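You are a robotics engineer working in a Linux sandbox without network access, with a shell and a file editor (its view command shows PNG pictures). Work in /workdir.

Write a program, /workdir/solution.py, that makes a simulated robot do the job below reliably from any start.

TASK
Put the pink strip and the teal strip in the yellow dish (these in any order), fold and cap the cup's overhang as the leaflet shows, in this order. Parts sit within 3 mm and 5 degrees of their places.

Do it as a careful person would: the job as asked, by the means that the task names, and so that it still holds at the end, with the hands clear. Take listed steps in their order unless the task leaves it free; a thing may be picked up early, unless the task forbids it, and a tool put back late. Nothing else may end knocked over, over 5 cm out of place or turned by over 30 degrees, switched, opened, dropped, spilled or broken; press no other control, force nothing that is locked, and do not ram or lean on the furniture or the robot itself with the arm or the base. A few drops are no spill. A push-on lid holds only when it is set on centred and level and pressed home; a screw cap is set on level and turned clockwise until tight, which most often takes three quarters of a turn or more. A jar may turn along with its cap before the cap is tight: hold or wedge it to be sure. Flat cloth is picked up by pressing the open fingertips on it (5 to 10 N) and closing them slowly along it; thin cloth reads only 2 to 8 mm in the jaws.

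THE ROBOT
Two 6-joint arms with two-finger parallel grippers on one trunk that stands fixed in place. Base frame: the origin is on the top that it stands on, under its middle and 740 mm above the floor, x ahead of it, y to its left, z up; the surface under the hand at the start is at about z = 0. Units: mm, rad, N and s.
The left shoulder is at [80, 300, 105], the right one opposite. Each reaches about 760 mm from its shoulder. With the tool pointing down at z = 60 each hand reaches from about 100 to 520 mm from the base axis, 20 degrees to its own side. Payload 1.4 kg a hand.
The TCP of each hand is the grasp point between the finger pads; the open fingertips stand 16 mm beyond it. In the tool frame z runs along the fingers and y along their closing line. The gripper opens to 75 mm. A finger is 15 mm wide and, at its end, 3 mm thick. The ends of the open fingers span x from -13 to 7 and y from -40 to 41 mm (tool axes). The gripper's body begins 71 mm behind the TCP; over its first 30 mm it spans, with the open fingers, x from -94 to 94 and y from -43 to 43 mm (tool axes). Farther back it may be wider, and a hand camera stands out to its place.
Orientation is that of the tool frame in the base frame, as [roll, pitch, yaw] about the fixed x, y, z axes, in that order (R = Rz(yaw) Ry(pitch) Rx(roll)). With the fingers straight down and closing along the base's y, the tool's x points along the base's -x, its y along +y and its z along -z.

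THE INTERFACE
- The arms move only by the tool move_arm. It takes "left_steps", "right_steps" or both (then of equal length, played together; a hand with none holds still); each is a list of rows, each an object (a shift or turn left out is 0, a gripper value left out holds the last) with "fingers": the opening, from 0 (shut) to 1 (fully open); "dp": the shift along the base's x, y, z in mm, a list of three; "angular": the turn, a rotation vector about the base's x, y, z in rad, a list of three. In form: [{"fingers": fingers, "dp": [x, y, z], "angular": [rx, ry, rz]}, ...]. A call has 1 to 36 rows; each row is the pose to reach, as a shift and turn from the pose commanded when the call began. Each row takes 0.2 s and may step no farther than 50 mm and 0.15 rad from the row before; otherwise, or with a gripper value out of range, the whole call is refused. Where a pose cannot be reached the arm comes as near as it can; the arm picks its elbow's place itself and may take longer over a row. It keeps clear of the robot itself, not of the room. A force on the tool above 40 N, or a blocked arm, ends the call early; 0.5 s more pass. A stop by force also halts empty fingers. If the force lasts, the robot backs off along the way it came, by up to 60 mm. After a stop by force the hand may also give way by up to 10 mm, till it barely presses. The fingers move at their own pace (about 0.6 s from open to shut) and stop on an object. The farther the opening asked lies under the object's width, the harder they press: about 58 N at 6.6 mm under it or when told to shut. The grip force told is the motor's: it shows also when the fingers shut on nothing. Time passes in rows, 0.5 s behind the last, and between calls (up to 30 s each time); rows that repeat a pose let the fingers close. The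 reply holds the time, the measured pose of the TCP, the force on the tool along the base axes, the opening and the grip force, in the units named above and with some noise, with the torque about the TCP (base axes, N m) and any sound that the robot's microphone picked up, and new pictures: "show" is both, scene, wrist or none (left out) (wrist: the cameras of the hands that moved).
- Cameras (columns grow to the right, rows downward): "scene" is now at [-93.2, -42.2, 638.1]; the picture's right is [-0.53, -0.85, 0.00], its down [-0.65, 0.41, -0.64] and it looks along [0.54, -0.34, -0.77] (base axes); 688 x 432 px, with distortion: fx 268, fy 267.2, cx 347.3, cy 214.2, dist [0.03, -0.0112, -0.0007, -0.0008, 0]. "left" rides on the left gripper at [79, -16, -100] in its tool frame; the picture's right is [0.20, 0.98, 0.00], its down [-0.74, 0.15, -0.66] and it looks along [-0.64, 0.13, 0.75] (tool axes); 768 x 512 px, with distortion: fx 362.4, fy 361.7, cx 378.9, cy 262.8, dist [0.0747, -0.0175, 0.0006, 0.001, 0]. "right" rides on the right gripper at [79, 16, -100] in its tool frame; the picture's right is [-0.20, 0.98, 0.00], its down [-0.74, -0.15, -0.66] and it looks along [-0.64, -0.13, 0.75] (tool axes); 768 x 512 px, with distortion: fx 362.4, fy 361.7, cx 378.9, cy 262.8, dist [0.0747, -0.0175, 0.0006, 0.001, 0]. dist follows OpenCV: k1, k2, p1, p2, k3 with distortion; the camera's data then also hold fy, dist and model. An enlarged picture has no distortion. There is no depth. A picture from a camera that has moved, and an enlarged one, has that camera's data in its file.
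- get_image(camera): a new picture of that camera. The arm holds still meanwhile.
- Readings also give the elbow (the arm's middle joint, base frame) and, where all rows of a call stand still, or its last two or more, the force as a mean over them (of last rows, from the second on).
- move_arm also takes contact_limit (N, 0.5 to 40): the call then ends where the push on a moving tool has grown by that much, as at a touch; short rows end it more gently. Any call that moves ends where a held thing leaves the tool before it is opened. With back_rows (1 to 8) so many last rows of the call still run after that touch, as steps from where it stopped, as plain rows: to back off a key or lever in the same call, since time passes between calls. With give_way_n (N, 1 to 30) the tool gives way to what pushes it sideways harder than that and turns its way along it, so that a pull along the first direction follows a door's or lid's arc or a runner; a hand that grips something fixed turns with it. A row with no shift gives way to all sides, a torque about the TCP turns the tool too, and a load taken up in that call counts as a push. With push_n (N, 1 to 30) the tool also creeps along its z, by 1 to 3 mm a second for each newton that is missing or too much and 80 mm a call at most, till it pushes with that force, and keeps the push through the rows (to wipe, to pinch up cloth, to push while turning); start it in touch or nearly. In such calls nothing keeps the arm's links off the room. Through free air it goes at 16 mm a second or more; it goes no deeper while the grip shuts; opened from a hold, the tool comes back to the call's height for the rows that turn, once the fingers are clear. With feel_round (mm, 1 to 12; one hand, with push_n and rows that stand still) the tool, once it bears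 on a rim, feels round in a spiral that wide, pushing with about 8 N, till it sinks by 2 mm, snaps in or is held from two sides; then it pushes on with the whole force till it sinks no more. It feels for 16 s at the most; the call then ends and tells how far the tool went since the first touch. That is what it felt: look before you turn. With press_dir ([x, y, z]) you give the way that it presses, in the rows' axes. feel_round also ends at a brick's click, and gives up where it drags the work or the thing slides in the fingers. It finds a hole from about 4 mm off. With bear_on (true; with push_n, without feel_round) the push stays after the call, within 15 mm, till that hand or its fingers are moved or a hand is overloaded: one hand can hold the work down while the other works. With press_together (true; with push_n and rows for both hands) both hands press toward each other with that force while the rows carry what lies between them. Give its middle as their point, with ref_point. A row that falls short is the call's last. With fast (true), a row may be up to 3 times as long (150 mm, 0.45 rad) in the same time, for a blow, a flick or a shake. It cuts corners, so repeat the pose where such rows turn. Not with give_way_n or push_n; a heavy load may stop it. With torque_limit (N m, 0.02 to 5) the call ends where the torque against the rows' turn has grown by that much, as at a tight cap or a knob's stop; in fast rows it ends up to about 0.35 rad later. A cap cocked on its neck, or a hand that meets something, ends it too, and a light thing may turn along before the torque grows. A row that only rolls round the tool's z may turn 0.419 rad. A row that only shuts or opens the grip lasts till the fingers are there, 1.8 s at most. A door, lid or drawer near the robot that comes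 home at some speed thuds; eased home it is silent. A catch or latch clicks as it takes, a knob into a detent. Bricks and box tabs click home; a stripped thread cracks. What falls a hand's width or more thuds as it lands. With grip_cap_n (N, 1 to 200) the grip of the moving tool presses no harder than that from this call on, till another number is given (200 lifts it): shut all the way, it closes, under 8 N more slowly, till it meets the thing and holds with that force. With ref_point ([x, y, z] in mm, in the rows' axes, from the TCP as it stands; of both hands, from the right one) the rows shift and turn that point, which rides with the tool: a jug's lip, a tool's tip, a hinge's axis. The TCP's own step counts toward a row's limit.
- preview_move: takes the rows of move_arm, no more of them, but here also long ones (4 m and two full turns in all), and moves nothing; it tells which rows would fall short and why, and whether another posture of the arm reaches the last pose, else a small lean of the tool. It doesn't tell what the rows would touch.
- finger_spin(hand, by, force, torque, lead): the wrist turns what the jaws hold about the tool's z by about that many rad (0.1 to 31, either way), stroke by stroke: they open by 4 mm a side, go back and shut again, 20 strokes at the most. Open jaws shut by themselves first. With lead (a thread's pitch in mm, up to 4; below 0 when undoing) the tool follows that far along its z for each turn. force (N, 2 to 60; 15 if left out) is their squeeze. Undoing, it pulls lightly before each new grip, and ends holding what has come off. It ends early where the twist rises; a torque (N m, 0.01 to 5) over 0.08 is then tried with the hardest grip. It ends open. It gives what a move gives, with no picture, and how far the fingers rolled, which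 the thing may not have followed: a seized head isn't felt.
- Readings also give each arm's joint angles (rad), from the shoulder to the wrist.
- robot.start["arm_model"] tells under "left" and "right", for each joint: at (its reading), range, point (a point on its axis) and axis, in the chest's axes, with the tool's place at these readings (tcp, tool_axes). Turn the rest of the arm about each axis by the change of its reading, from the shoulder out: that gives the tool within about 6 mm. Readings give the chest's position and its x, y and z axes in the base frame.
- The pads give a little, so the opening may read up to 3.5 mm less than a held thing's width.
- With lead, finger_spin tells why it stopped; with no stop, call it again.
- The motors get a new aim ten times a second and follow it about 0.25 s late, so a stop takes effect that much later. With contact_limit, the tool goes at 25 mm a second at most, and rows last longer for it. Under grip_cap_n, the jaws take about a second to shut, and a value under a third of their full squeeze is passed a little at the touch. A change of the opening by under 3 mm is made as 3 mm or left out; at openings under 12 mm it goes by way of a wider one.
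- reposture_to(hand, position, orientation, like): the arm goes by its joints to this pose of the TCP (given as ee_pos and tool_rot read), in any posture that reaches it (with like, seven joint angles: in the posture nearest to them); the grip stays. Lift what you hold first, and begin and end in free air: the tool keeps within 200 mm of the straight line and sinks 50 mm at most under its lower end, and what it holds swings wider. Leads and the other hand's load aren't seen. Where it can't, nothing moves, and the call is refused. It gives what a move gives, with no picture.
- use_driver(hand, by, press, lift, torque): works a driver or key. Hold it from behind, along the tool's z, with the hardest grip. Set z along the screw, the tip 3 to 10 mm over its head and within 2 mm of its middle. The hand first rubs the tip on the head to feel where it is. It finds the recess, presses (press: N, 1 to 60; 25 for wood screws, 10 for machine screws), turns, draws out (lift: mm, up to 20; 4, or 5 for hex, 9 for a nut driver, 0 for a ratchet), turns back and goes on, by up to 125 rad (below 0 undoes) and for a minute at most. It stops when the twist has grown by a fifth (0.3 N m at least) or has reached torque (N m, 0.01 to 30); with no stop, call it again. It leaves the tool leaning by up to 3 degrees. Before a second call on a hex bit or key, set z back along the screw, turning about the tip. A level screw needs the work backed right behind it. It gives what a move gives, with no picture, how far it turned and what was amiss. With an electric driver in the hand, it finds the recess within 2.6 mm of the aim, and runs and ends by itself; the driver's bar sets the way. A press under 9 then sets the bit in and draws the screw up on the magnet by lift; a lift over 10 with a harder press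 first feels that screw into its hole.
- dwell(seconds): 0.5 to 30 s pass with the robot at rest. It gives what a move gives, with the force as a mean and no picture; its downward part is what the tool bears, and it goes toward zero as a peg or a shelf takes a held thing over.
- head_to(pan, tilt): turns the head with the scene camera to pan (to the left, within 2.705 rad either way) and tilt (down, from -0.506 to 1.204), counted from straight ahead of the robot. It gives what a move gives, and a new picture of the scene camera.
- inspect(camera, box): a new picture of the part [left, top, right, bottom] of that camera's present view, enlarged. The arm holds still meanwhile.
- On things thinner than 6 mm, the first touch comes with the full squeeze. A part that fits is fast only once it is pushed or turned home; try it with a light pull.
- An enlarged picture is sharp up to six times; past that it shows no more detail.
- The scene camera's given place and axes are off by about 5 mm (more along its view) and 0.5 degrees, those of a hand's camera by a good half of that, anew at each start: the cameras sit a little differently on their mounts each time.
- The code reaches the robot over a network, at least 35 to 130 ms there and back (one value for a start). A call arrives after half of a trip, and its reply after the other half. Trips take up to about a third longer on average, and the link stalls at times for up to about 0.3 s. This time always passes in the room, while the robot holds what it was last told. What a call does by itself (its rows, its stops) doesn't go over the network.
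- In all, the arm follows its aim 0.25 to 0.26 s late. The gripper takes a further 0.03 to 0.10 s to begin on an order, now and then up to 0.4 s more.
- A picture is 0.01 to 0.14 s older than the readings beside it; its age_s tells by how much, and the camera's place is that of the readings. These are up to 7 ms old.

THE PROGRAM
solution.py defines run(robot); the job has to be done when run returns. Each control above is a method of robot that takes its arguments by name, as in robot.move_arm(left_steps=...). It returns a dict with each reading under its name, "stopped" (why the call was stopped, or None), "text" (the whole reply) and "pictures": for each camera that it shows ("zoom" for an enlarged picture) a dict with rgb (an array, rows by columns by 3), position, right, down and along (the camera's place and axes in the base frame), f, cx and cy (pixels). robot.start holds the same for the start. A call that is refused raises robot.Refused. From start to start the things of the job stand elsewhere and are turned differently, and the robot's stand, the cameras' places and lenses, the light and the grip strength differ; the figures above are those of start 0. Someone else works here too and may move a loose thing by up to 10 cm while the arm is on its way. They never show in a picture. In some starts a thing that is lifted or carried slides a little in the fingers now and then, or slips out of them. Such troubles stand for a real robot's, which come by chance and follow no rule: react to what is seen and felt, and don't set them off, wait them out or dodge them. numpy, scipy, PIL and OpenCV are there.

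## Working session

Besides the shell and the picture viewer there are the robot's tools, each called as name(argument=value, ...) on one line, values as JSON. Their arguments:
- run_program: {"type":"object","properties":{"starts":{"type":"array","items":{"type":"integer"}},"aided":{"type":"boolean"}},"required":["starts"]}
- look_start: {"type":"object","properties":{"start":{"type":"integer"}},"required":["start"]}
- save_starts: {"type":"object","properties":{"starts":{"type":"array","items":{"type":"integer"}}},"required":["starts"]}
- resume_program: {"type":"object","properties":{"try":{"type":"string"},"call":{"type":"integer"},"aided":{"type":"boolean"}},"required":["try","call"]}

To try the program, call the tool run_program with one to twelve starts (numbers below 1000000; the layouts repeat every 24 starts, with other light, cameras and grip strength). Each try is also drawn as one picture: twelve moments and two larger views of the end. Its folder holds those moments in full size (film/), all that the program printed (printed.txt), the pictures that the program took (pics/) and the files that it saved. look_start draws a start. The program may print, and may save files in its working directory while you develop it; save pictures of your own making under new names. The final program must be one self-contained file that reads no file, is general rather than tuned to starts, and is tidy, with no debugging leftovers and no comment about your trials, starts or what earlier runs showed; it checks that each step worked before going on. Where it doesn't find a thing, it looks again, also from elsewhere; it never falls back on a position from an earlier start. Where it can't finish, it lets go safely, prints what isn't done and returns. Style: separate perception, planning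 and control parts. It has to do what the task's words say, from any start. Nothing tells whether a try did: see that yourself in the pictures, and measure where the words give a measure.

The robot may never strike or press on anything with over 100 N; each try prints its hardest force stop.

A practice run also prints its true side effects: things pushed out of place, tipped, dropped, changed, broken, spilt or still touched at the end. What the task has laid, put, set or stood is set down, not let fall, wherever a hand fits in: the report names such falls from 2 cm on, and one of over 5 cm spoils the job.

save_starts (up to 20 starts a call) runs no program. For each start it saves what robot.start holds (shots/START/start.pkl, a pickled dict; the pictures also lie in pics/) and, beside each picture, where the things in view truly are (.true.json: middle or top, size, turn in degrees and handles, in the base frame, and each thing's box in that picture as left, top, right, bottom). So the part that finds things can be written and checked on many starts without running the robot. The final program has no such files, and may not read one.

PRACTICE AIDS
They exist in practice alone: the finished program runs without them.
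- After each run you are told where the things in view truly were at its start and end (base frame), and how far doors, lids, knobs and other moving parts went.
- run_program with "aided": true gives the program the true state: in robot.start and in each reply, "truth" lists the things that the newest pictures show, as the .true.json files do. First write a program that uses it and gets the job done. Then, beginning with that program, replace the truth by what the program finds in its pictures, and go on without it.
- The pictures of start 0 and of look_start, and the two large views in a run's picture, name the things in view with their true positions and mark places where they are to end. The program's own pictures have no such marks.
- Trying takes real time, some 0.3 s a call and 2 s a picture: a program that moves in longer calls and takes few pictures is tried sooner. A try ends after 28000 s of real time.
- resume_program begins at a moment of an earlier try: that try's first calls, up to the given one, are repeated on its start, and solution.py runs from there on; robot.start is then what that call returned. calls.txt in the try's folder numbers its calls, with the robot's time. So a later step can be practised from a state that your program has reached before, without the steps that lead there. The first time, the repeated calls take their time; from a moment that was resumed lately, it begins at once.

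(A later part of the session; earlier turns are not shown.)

View /workdir/view/sheet1.png

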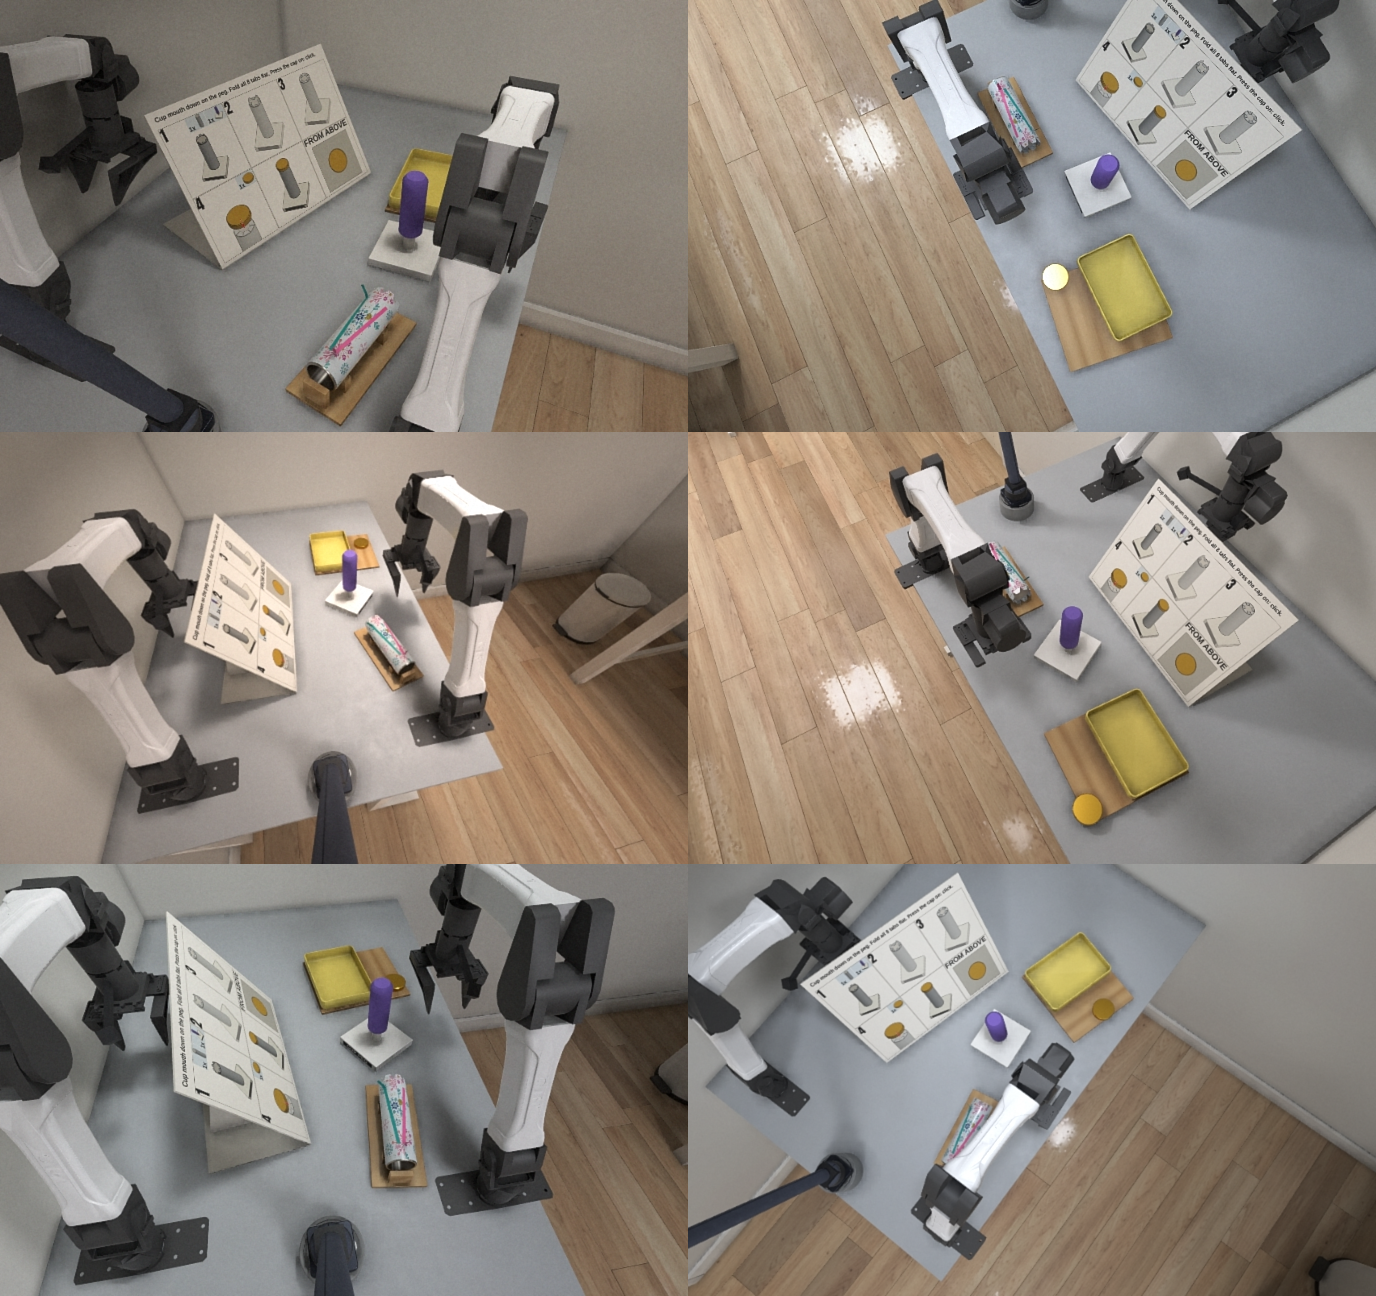

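View /workdir/view/sheet2.png

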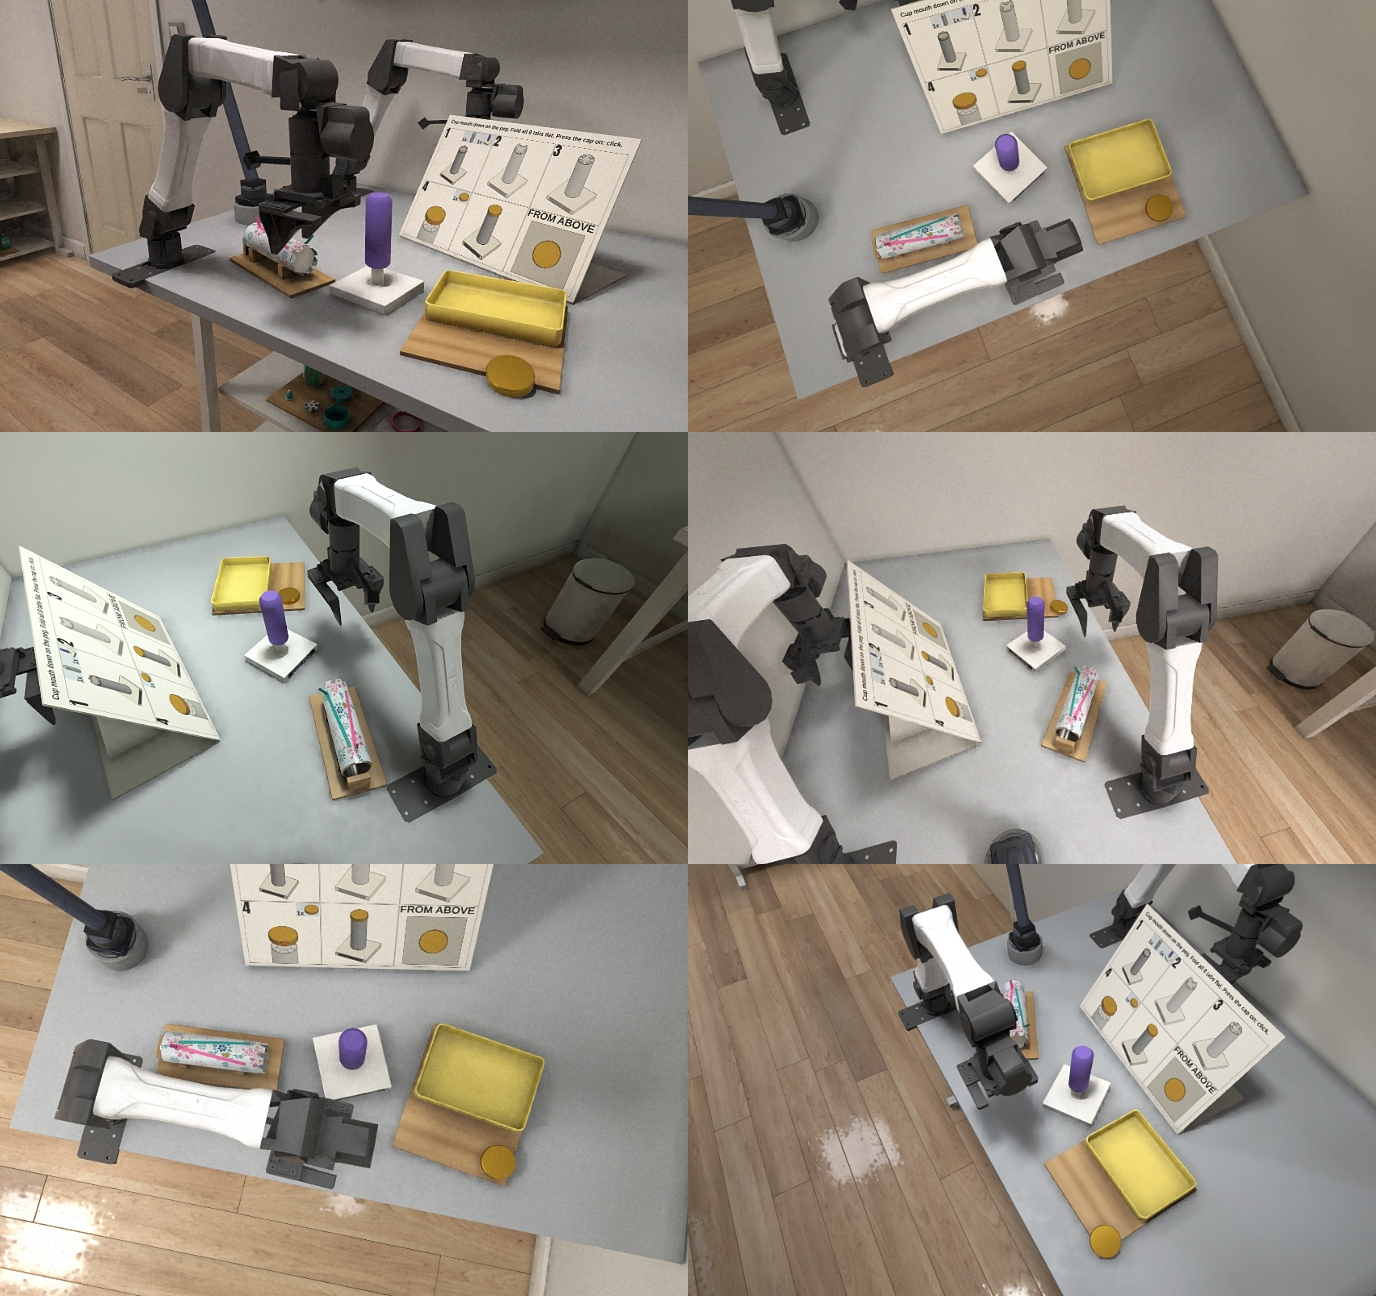

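View /workdir/view/sheet3.png

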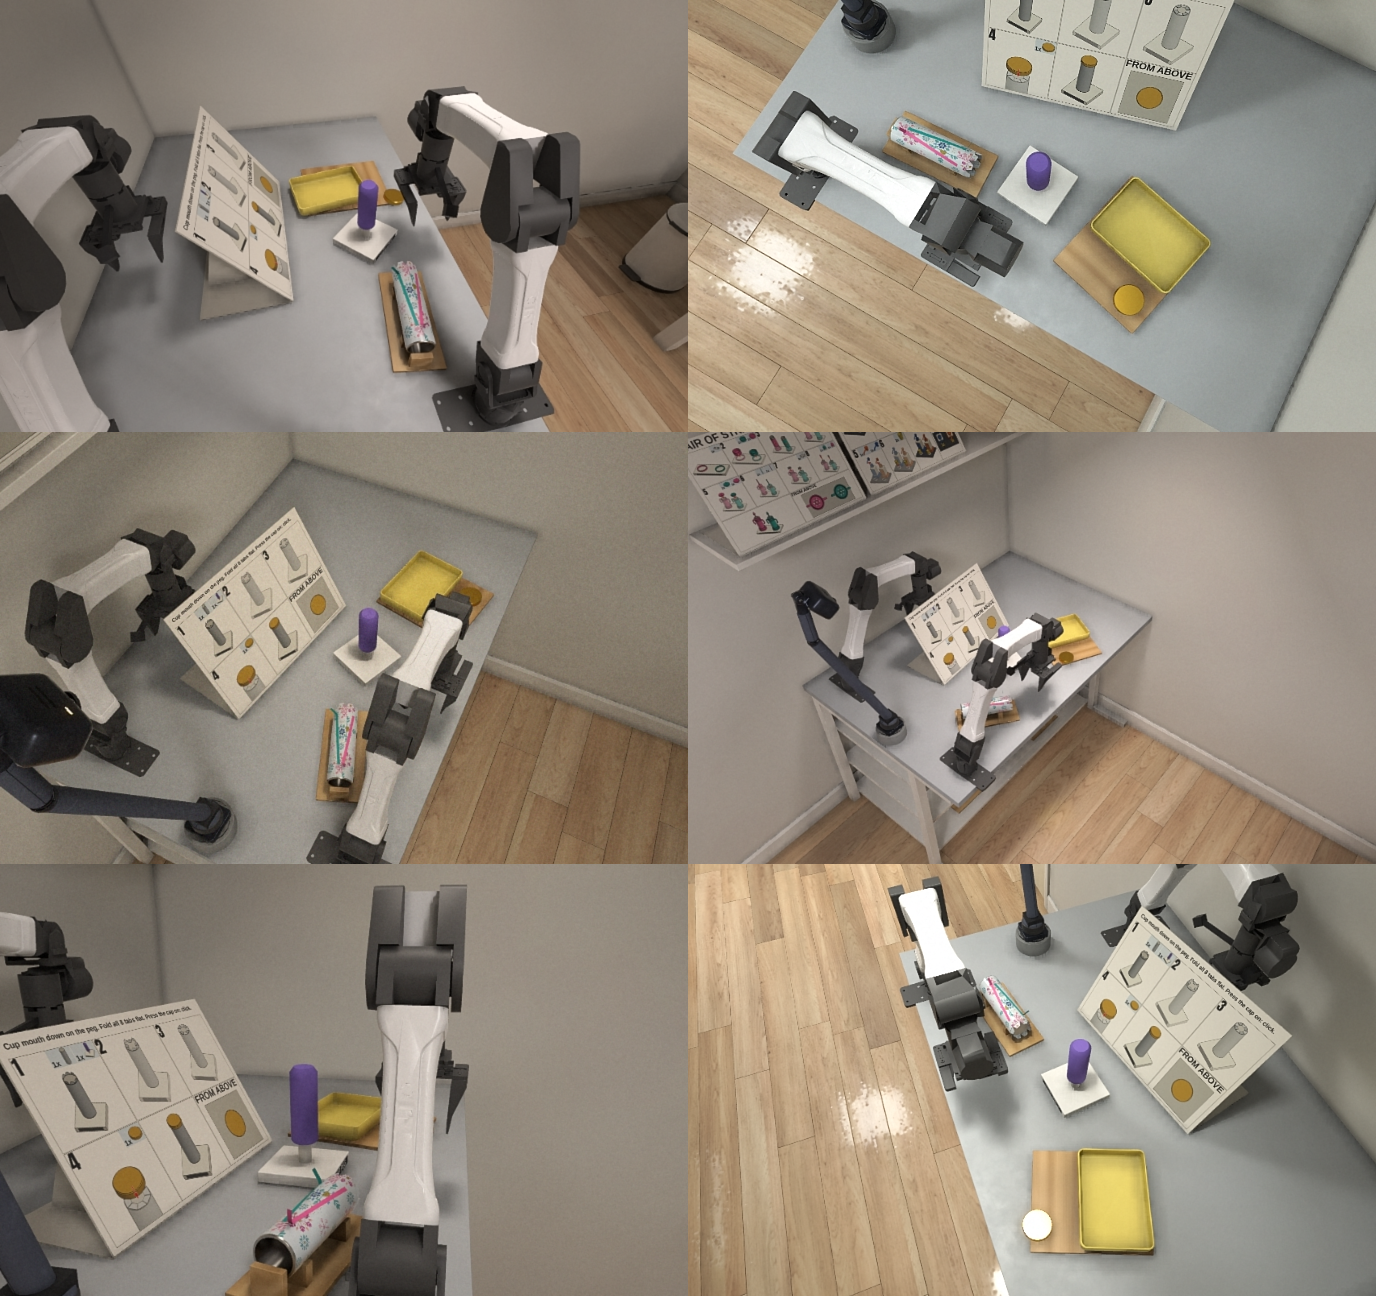

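```bash
cd /workdir; cat > solution.py <<'EOF'
import numpy as np
def run(robot):
    s = robot.start
    T = {t['name']: t for t in s.get('truth', [])}
    print(s.keys())
    import json
    print(json.dumps(s.get('truth'))[:300])
    p = s['pictures']['scene']
    boxes = {6:[[140,40,380,270],[290,270,420,400],[160,100,270,190],[180,170,320,260],[230,70,350,160]],
             3:[[80,295,250,410],[160,295,250,370],[85,345,160,400],[460,260,520,300]],
             12:[[240,215,330,295],[480,345,545,400],[335,185,425,315]],
             22:[[245,295,375,432],[245,330,320,410]]}
    key = {-264:6, 35:3, -385:22}.get(int(round(p['position'][0])), 12)
    for b in boxes[key]:
        r = robot.inspect(camera='scene', box=b)
        print(r['text'][:300], {k:(v.shape if k=='rgb' else v) for k,v in r['pictures']['zoom'].items()})
EOF
```

```text
(no output)
```

run_program(starts=[6,3,12,22], aided=true)

```text
start 6: the program ran to its end; ended at 1 s after 5 calls; force stops 0; side effects: none; picture: runs/003_start6/film.png
truly, at the start (base frame, mm): pink strip middle [226.0, -161.0, 84.0], turned -17.0 degrees; dish top [700.0, -131.0, 12.0], turned 4.0 degrees; teal strip middle [239.0, -132.0, 82.0], turned 176.0 degrees; purple cup peg middle [490.0, -149.0, 91.0], turned -178.0 degrees; slim cup middle [226.0, -148.0, 50.0], turned -101.0 degrees; gold foot cap middle [640.0, -290.0, 14.0], turned -32.0 degrees; sixth vinyl tab middle [308.0, -187.0, 60.0], turned to -4.0 degrees (shut 90.0, open 0.0); fifth vinyl tab middle [310.0, -174.0, 73.0], turned to -4.0 degrees (shut 90.0, open 0.0); fourth vinyl tab middle [314.0, -155.0, 73.0], turned to -4.0 degrees (shut 90.0, open 0.0); wooden cup rest middle [231.0, -149.0, 23.0], turned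 -11.0 degrees; leaflet middle [537.0, 171.0, 133.0], turned -19.0 degrees; small pine board middle [703.0, -176.0, 4.0], turned 4.0 degrees; yellow dish middle [700.0, -131.0, 23.0], turned 4.0 degrees
truly, at the end (base frame, mm): pink strip middle [226.0, -161.0, 84.0], turned -17.0 degrees; dish top [700.0, -131.0, 12.0], turned 4.0 degrees; teal strip middle [239.0, -132.0, 82.0], turned 176.0 degrees; purple cup peg middle [490.0, -149.0, 91.0], turned -178.0 degrees; slim cup middle [226.0, -148.0, 50.0], turned -101.0 degrees; gold foot cap middle [640.0, -290.0, 14.0], turned -32.0 degrees; sixth vinyl tab middle [308.0, -187.0, 60.0], turned to -4.0 degrees (shut 90.0, open 0.0); fifth vinyl tab middle [310.0, -174.0, 73.0], turned to -4.0 degrees (shut 90.0, open 0.0); fourth vinyl tab middle [314.0, -155.0, 73.0], turned to -4.0 degrees (shut 90.0, open 0.0); wooden cup rest middle [231.0, -149.0, 23.0], turned -11.0 degrees; leaflet middle [537.0, 171.0, 133.0], turned -19.0 degrees; small pine board middle [703.0, -176.0, 4.0], turned 4.0 degrees; yellow dish middle [700.0, -131.0, 23.0], turned 4.0 degrees
truly, parts that move: sixth vinyl tab turns from 90 (shut) to 0 (open) degrees: -4 at the start, -4 to -4 on the way, -4 at the end; fifth vinyl tab turns from 90 (shut) to 0 (open) degrees: -4 at the start, -4 to -4 on the way, -4 at the end; fourth vinyl tab turns from 90 (shut) to 0 (open) degrees: -4 at the start, -4 to -4 on the way, -4 at the end
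dict_keys(['stopped', 'text', 'time_s', 'left_ee_pos', 'left_tool_rot', 'left_contact_force', 'left_wrist_torque', 'left_gripper_width', 'left_gripper_force', 'left_joint angles', 'left_elbow', 'right_ee_pos', 'right_tool_rot', 'right_contact_force', 'right_wrist_torque', 'right_gripper_width', 'right_gripper_force', 'right_joint angles', 'right_elbow', 'chest position', 'chest axes', 'truth', 'pictures', 'arm_model'])
[{"name": "pink strip", "centre": [226.0, -161.0, 84.0], "size": [128.0, 11.0, 22.0], "yaw": -17.0, "tilt": 25, "foot_top_z": [68.0, 100.0]}, {"name": "dish", "top": [700.0, -131.0, 12.0], "size": [194.0, 134.0], "yaw": 4.0}, {"name": "teal strip", "centre": [239.0, -132.0, 82.0], "size": [128.0, 11
1.88 times; it has an f, cx and cy of its own {'position': array([-264.2, -352. ,  728.3]), 'right': array([ 0.4072, -0.9133,  0.    ]), 'down': array([-0.577 , -0.2573, -0.7751]), 'along': array([ 0.708 ,  0.3157, -0.6318]), 'f': 1037.1, 'cx': 507.3, 'cy': 327.7, 'age_s': 0.128, 'rgb': (433, 688, 3)}
3.33 times; it has an f, cx and cy of its own {'position': array([-264.2, -352. ,  728.3]), 'right': array([ 0.4072, -0.9133,  0.    ]), 'down': array([-0.577 , -0.2573, -0.7751]), 'along': array([ 0.708 ,  0.3157, -0.6318]), 'f': 1836.3, 'cx': 318.3, 'cy': -186.5, 'age_s': 0.104, 'rgb': (433, 688, 3)}
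4.81 times; it has an f, cx and cy of its own {'position': array([-264.2, -352. ,  728.3]), 'right': array([ 0.4072, -0.9133,  0.    ]), 'down': array([-0.577 , -0.2573, -0.7751]), 'along': array([ 0.708 ,  0.3157, -0.6318]), 'f': 2649.3, 'cx': 978.0, 'cy': 549.3, 'age_s': 0.101, 'rgb': (433, 688, 3)}
4.80 times; it has an f, cx and cy of its own {'position': array([-264.2, -352. ,  728.3]), 'right': array([ 0.4072, -0.9133,  0.    ]), 'down': array([-0.577 , -0.2573, -0.7751]), 'along': array([ 0.708 ,  0.3157, -0.6318]), 'f': 2644.6, 'cx': 809.7, 'cy': 212.6, 'age_s': 0.11, 'rgb': (433, 688, 3)}
4.81 times; it has an f, cx and cy of its own {'position': array([-264.2, -352. ,  728.3]), 'right': array([ 0.4072, -0.9133,  0.    ]), 'down': array([-0.577 , -0.2573, -0.7751]), 'along': array([ 0.708 ,  0.3157, -0.6318]), 'f': 2649.3, 'cx': 618.8, 'cy': 693.9, 'age_s': 0.117, 'rgb': (433, 688, 3)}

start 3: the program ran to its end; ended at 1 s after 4 calls; force stops 0; side effects: none; picture: runs/003_start3/film.png
truly, at the start (base frame, mm): pink strip middle [226.0, -212.0, 84.0], turned -3.0 degrees; dish top [749.0, -147.0, 12.0], turned -23.0 degrees; teal strip middle [232.0, -180.0, 82.0], turned -169.0 degrees; purple cup peg middle [471.0, -140.0, 91.0], turned 114.0 degrees; slim cup middle [223.0, -199.0, 50.0], turned -86.0 degrees; gold foot cap middle [749.0, -289.0, 14.0], turned -146.0 degrees; sixth vinyl tab middle [312.0, -216.0, 60.0], turned to -4.0 degrees (shut 90.0, open 0.0); fifth vinyl tab middle [311.0, -203.0, 73.0], turned to -4.0 degrees (shut 90.0, open 0.0); seventh vinyl tab middle [312.0, -216.0, 41.0], turned to -4.0 degrees (shut 90.0, open 0.0); fourth vinyl tab middle [310.0, -184.0, 73.0], turned to -4.0 degrees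 (shut 90.0, open 0.0); leaflet middle [391.0, 144.0, 133.0], turned 14.0 degrees; wooden cup rest middle [228.0, -199.0, 23.0], turned 4.0 degrees; small pine board middle [731.0, -189.0, 4.0], turned -23.0 degrees; yellow dish middle [749.0, -147.0, 23.0], turned -23.0 degrees
truly, at the end (base frame, mm): pink strip middle [226.0, -212.0, 84.0], turned -3.0 degrees; dish top [749.0, -147.0, 12.0], turned -23.0 degrees; teal strip middle [232.0, -180.0, 82.0], turned -169.0 degrees; purple cup peg middle [471.0, -140.0, 91.0], turned 114.0 degrees; slim cup middle [223.0, -199.0, 50.0], turned -86.0 degrees; gold foot cap middle [749.0, -289.0, 14.0], turned -146.0 degrees; sixth vinyl tab middle [312.0, -216.0, 60.0], turned to -4.0 degrees (shut 90.0, open 0.0); fifth vinyl tab middle [311.0, -203.0, 73.0], turned to -4.0 degrees (shut 90.0, open 0.0); seventh vinyl tab middle [312.0, -216.0, 41.0], turned to -4.0 degrees (shut 90.0, open 0.0); fourth vinyl tab middle [310.0, -184.0, 73.0], turned to -4.0 degrees (shut 90.0, open 0.0); leaflet middle [391.0, 144.0, 133.0], turned 14.0 degrees; wooden cup rest middle [228.0, -199.0, 23.0], turned 4.0 degrees; small pine board middle [731.0, -189.0, 4.0], turned -23.0 degrees; yellow dish middle [749.0, -147.0, 23.0], turned -23.0 degrees
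truly, parts that move: sixth vinyl tab turns from 90 (shut) to 0 (open) degrees: -4 at the start, -4 to -4 on the way, -4 at the end; fifth vinyl tab turns from 90 (shut) to 0 (open) degrees: -4 at the start, -4 to -4 on the way, -4 at the end; seventh vinyl tab turns from 90 (shut) to 0 (open) degrees: -4 at the start, -4 to -4 on the way, -4 at the end; fourth vinyl tab turns from 90 (shut) to 0 (open) degrees: -4 at the start, -4 to -4 on the way, -4 at the end; eighth vinyl tab turns from 90 (shut) to 0 (open) degrees: -4 at the start, -4 to -4 on the way, -4 at the end
dict_keys(['stopped', 'text', 'time_s', 'left_ee_pos', 'left_tool_rot', 'left_contact_force', 'left_wrist_torque', 'left_gripper_width', 'left_gripper_force', 'left_joint angles', 'left_elbow', 'right_ee_pos', 'right_tool_rot', 'right_contact_force', 'right_wrist_torque', 'right_gripper_width', 'right_gripper_force', 'right_joint angles', 'right_elbow', 'chest position', 'chest axes', 'truth', 'pictures', 'arm_model'])
[{"name": "pink strip", "centre": [226.0, -212.0, 84.0], "size": [128.0, 11.0, 22.0], "yaw": -3.0, "tilt": 25, "foot_top_z": [68.0, 100.0]}, {"name": "dish", "top": [749.0, -147.0, 12.0], "size": [194.0, 134.0], "yaw": -23.0}, {"name": "teal strip", "centre": [232.0, -180.0, 82.0], "size": [128.0, 1
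3.77 times; it has an f, cx and cy of its own {'position': array([  35.3, -785. ,  489.4]), 'right': array([ 0.7693, -0.6389,  0.    ]), 'down': array([-0.2457, -0.2958, -0.9231]), 'along': array([ 0.5898,  0.7101, -0.3845]), 'f': 2128.6, 'cx': 1025.8, 'cy': -303.5, 'age_s': 0.029, 'rgb': (433, 688, 3)}
5.77 times; it has an f, cx and cy of its own {'position': array([  35.3, -785. ,  489.4]), 'right': array([ 0.7693, -0.6389,  0.    ]), 'down': array([-0.2457, -0.2958, -0.9231]), 'along': array([ 0.5898,  0.7101, -0.3845]), 'f': 3261.4, 'cx': 1161.7, 'cy': -465.9, 'age_s': 0.026, 'rgb': (433, 688, 3)}
7.87 times; it has an f, cx and cy of its own {'position': array([  35.3, -785. ,  489.4]), 'right': array([ 0.7693, -0.6389,  0.    ]), 'down': array([-0.2457, -0.2958, -0.9231]), 'along': array([ 0.5898,  0.7101, -0.3845]), 'f': 4450.4, 'cx': 2101.1, 'cy': -1025.7, 'age_s': 0.023, 'rgb': (433, 688, 3)}
10.80 times; it has an f, cx and cy of its own {'position': array([  35.3, -785. ,  489.4]), 'right': array([ 0.7693, -0.6389,  0.    ]), 'down': array([-0.2457, -0.2958, -0.9231]), 'along': array([ 0.5898,  0.7101, -0.3845]), 'f': 6103.7, 'cx': -1194.9, 'cy': -495.1, 'age_s': 0.053, 'rgb': (433, 688, 3)}

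start 12: the program ran to its end; ended at 0 s after 3 calls; force stops 0; side effects: none; picture: runs/003_start12/film.png
truly, at the start (base frame, mm): pink strip middle [266.0, -208.0, 84.0], turned -20.0 degrees; dish top [675.0, -120.0, 12.0], turned 12.0 degrees; teal strip middle [281.0, -179.0, 82.0], turned 174.0 degrees; purple cup peg middle [475.0, -161.0, 91.0], turned -93.0 degrees; slim cup middle [267.0, -195.0, 50.0], turned -103.0 degrees; gold foot cap middle [755.0, -275.0, 14.0], turned 90.0 degrees; fifth vinyl tab middle [350.0, -224.0, 73.0], turned to -4.0 degrees (shut 90.0, open 0.0); sixth vinyl tab middle [347.0, -237.0, 60.0], turned to -4.0 degrees (shut 90.0, open 0.0); fourth vinyl tab middle [354.0, -205.0, 73.0], turned to -4.0 degrees (shut 90.0, open 0.0); seventh vinyl tab middle [347.0, -237.0, 41.0], turned to -4.0 degrees (shut 90.0, open 0.0); third vinyl tab middle [357.0, -192.0, 60.0], turned to -4.0 degrees (shut 90.0, open 0.0); eighth vinyl tab middle [350.0, -224.0, 27.0], turned to -4.0 degrees (shut 90.0, open 0.0); second vinyl tab middle [357.0, -192.0, 41.0], turned to -4.0 degrees (shut 90.0, open 0.0); first vinyl tab middle [354.0, -205.0, 27.0], turned to -4.0 degrees (shut 90.0, open 0.0); wooden cup rest middle [272.0, -196.0, 23.0], turned -13.0 degrees; leaflet middle [585.0, 144.0, 133.0], turned -15.0 degrees
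truly, at the end (base frame, mm): pink strip middle [266.0, -208.0, 84.0], turned -20.0 degrees; dish top [675.0, -120.0, 12.0], turned 12.0 degrees; teal strip middle [281.0, -179.0, 82.0], turned 174.0 degrees; purple cup peg middle [475.0, -161.0, 91.0], turned -93.0 degrees; slim cup middle [267.0, -195.0, 50.0], turned -103.0 degrees; gold foot cap middle [755.0, -275.0, 14.0], turned 90.0 degrees; fifth vinyl tab middle [350.0, -224.0, 73.0], turned to -4.0 degrees (shut 90.0, open 0.0); sixth vinyl tab middle [347.0, -237.0, 60.0], turned to -4.0 degrees (shut 90.0, open 0.0); fourth vinyl tab middle [354.0, -205.0, 73.0], turned to -4.0 degrees (shut 90.0, open 0.0); seventh vinyl tab middle [347.0, -237.0, 41.0], turned to -4.0 degrees (shut 90.0, open 0.0); third vinyl tab middle [357.0, -192.0, 60.0], turned to -4.0 degrees (shut 90.0, open 0.0); eighth vinyl tab middle [350.0, -224.0, 27.0], turned to -4.0 degrees (shut 90.0, open 0.0); second vinyl tab middle [357.0, -192.0, 41.0], turned to -4.0 degrees (shut 90.0, open 0.0); first vinyl tab middle [354.0, -205.0, 27.0], turned to -4.0 degrees (shut 90.0, open 0.0); wooden cup rest middle [272.0, -196.0, 23.0], turned -13.0 degrees; leaflet middle [585.0, 144.0, 133.0], turned -15.0 degrees
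truly, parts that move: fifth vinyl tab turns from 90 (shut) to 0 (open) degrees: -4 at the start, -4 to -4 on the way, -4 at the end; sixth vinyl tab turns from 90 (shut) to 0 (open) degrees: -4 at the start, -4 to -4 on the way, -4 at the end; fourth vinyl tab turns from 90 (shut) to 0 (open) degrees: -4 at the start, -4 to -4 on the way, -4 at the end; seventh vinyl tab turns from 90 (shut) to 0 (open) degrees: -4 at the start, -4 to -4 on the way, -4 at the end; third vinyl tab turns from 90 (shut) to 0 (open) degrees: -4 at the start, -4 to -4 on the way, -4 at the end; eighth vinyl tab turns from 90 (shut) to 0 (open) degrees: -4 at the start, -4 to -4 on the way, -4 at the end; second vinyl tab turns from 90 (shut) to 0 (open) degrees: -4 at the start, -4 to -4 on the way, -4 at the end; first vinyl tab turns from 90 (shut) to 0 (open) degrees: -4 at the start, -4 to -4 on the way, -4 at the end
dict_keys(['stopped', 'text', 'time_s', 'left_ee_pos', 'left_tool_rot', 'left_contact_force', 'left_wrist_torque', 'left_gripper_width', 'left_gripper_force', 'left_joint angles', 'left_elbow', 'right_ee_pos', 'right_tool_rot', 'right_contact_force', 'right_wrist_torque', 'right_gripper_width', 'right_gripper_force', 'right_joint angles', 'right_elbow', 'chest position', 'chest axes', 'truth', 'pictures', 'arm_model'])
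[{"name": "pink strip", "centre": [266.0, -208.0, 84.0], "size": [128.0, 11.0, 22.0], "yaw": -20.0, "tilt": 25, "foot_top_z": [68.0, 100.0]}, {"name": "dish", "top": [675.0, -120.0, 12.0], "size": [194.0, 134.0], "yaw": 12.0}, {"name": "teal strip", "centre": [281.0, -179.0, 82.0], "size": [128.0, 1
5.40 times; it has an f, cx and cy of its own {'position': array([ 927.7, -856.4,  415.8]), 'right': array([0.8026, 0.5965, 0.    ]), 'down': array([ 0.189 , -0.2543, -0.9485]), 'along': array([-0.5658,  0.7613, -0.3168]), 'f': 2814.2, 'cx': 680.3, 'cy': -4.5, 'age_s': 0.097, 'rgb': (433, 688, 3)}
7.88 times; it has an f, cx and cy of its own {'position': array([ 927.7, -856.4,  415.8]), 'right': array([0.8026, 0.5965, 0.    ]), 'down': array([ 0.189 , -0.2543, -0.9485]), 'along': array([-0.5658,  0.7613, -0.3168]), 'f': 4105.7, 'cx': -953.4, 'cy': -1030.3, 'age_s': 0.054, 'rgb': (433, 688, 3)}
3.33 times; it has an f, cx and cy of its own {'position': array([ 927.7, -856.4,  415.8]), 'right': array([0.8026, 0.5965, 0.    ]), 'down': array([ 0.189 , -0.2543, -0.9485]), 'along': array([-0.5658,  0.7613, -0.3168]), 'f': 1731.6, 'cx': 235.3, 'cy': 97.1, 'age_s': 0.077, 'rgb': (433, 688, 3)}

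start 22: the program ran to its end; ended at 0 s after 2 calls; force stops 0; side effects: none; picture: runs/003_start22/film.png
truly, at the start (base frame, mm): pink strip middle [228.0, -192.0, 84.0], turned -20.0 degrees; dish top [724.0, -127.0, 12.0], turned -13.0 degrees; teal strip middle [243.0, -164.0, 82.0], turned 173.0 degrees; purple cup peg middle [483.0, -107.0, 91.0], turned -4.0 degrees; slim cup middle [229.0, -179.0, 50.0], turned -104.0 degrees; gold foot cap middle [698.0, -280.0, 14.0], turned 135.0 degrees; fifth vinyl tab middle [312.0, -209.0, 73.0], turned to -4.0 degrees (shut 90.0, open 0.0); sixth vinyl tab middle [309.0, -223.0, 60.0], turned to -4.0 degrees (shut 90.0, open 0.0); leaflet middle [409.0, 116.0, 133.0], turned -9.0 degrees; wooden cup rest middle [234.0, -180.0, 23.0], turned -14.0 degrees; small pine board middle [714.0, -172.0, 4.0], turned -13.0 degrees; yellow dish middle [724.0, -127.0, 23.0], turned -13.0 degrees
truly, at the end (base frame, mm): pink strip middle [228.0, -192.0, 84.0], turned -20.0 degrees; dish top [724.0, -127.0, 12.0], turned -13.0 degrees; teal strip middle [243.0, -164.0, 82.0], turned 173.0 degrees; purple cup peg middle [483.0, -107.0, 91.0], turned -4.0 degrees; slim cup middle [229.0, -179.0, 50.0], turned -104.0 degrees; gold foot cap middle [698.0, -280.0, 14.0], turned 135.0 degrees; fifth vinyl tab middle [312.0, -209.0, 73.0], turned to -4.0 degrees (shut 90.0, open 0.0); sixth vinyl tab middle [309.0, -223.0, 60.0], turned to -4.0 degrees (shut 90.0, open 0.0); leaflet middle [409.0, 116.0, 133.0], turned -9.0 degrees; wooden cup rest middle [234.0, -180.0, 23.0], turned -14.0 degrees; small pine board middle [714.0, -172.0, 4.0], turned -13.0 degrees; yellow dish middle [724.0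, -127.0, 23.0], turned -13.0 degrees
truly, parts that move: fifth vinyl tab turns from 90 (shut) to 0 (open) degrees: -4 at the start, -4 to -4 on the way, -4 at the end; sixth vinyl tab turns from 90 (shut) to 0 (open) degrees: -4 at the start, -4 to -4 on the way, -4 at the end; fourth vinyl tab turns from 90 (shut) to 0 (open) degrees: -4 at the start, -4 to -4 on the way, -4 at the end; seventh vinyl tab turns from 90 (shut) to 0 (open) degrees: -4 at the start, -4 to -4 on the way, -4 at the end
dict_keys(['stopped', 'text', 'time_s', 'left_ee_pos', 'left_tool_rot', 'left_contact_force', 'left_wrist_torque', 'left_gripper_width', 'left_gripper_force', 'left_joint angles', 'left_elbow', 'right_ee_pos', 'right_tool_rot', 'right_contact_force', 'right_wrist_torque', 'right_gripper_width', 'right_gripper_force', 'right_joint angles', 'right_elbow', 'chest position', 'chest axes', 'truth', 'pictures', 'arm_model'])
[{"name": "pink strip", "centre": [228.0, -192.0, 84.0], "size": [128.0, 11.0, 22.0], "yaw": -20.0, "tilt": 25, "foot_top_z": [68.0, 100.0]}, {"name": "dish", "top": [724.0, -127.0, 12.0], "size": [194.0, 134.0], "yaw": -13.0}, {"name": "teal strip", "centre": [243.0, -164.0, 82.0], "size": [128.0, 
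3.17 times; it has an f, cx and cy of its own {'position': array([-384.9, -336.6,  395.1]), 'right': array([ 0.1801, -0.9836,  0.    ]), 'down': array([-0.2518, -0.0461, -0.9667]), 'along': array([ 0.9509,  0.1741, -0.256 ]), 'f': 1833.2, 'cx': 461.8, 'cy': -256.5, 'age_s': 0.032, 'rgb': (433, 688, 3)}
5.42 times; it has an f, cx and cy of its own {'position': array([-384.9, -336.6,  395.1]), 'right': array([ 0.1801, -0.9836,  0.    ]), 'down': array([-0.2518, -0.0461, -0.9667]), 'along': array([ 0.9509,  0.1741, -0.256 ]), 'f': 3137.9, 'cx': 694.1, 'cy': -628.5, 'age_s': 0.029, 'rgb': (433, 688, 3)}
```

```bash
cd /workdir; ls runs/003_start6 runs/003_start6/pics; python3 -c "
from PIL import Image
import glob
f=sorted(glob.glob('runs/003_start6/pics/*zoom*.png'))
W=Image.new('RGB',(688*2,433*2))
for i,k in enumerate([0,2,3,4]): W.paste(Image.open(f[k]),((i%2)*688,(i//2)*433))
W.save('view/a.png')
f=sorted(glob.glob('runs/003_start3/pics/*zoom*.png'))[:3]+sorted(glob.glob('runs/003_start12/pics/*zoom*.png'))[:1]+sorted(glob.glob('runs/003_start22/pics/*zoom*.png'))[1:]+sorted(glob.glob('runs/003_start6/pics/*zoom*.png'))[1:2]
W=Image.new('RGB',(688*2,433*3))
for i,k in enumerate(f): W.paste(Image.open(k),((i%2)*688,(i//2)*433))
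W.save('view/b.png')
"
```

```text
runs/003_start6:
calls.txt
film
film.png
pics
printed.txt
solution.py

runs/003_start6/pics:
000_left.json
000_left.png
000_right.json
000_right.png
000_scene.json
000_scene.png
001_zoom.json
001_zoom.png
002_zoom.json
002_zoom.png
003_zoom.json
003_zoom.png
004_zoom.json
004_zoom.png
005_zoom.json
005_zoom.png
```

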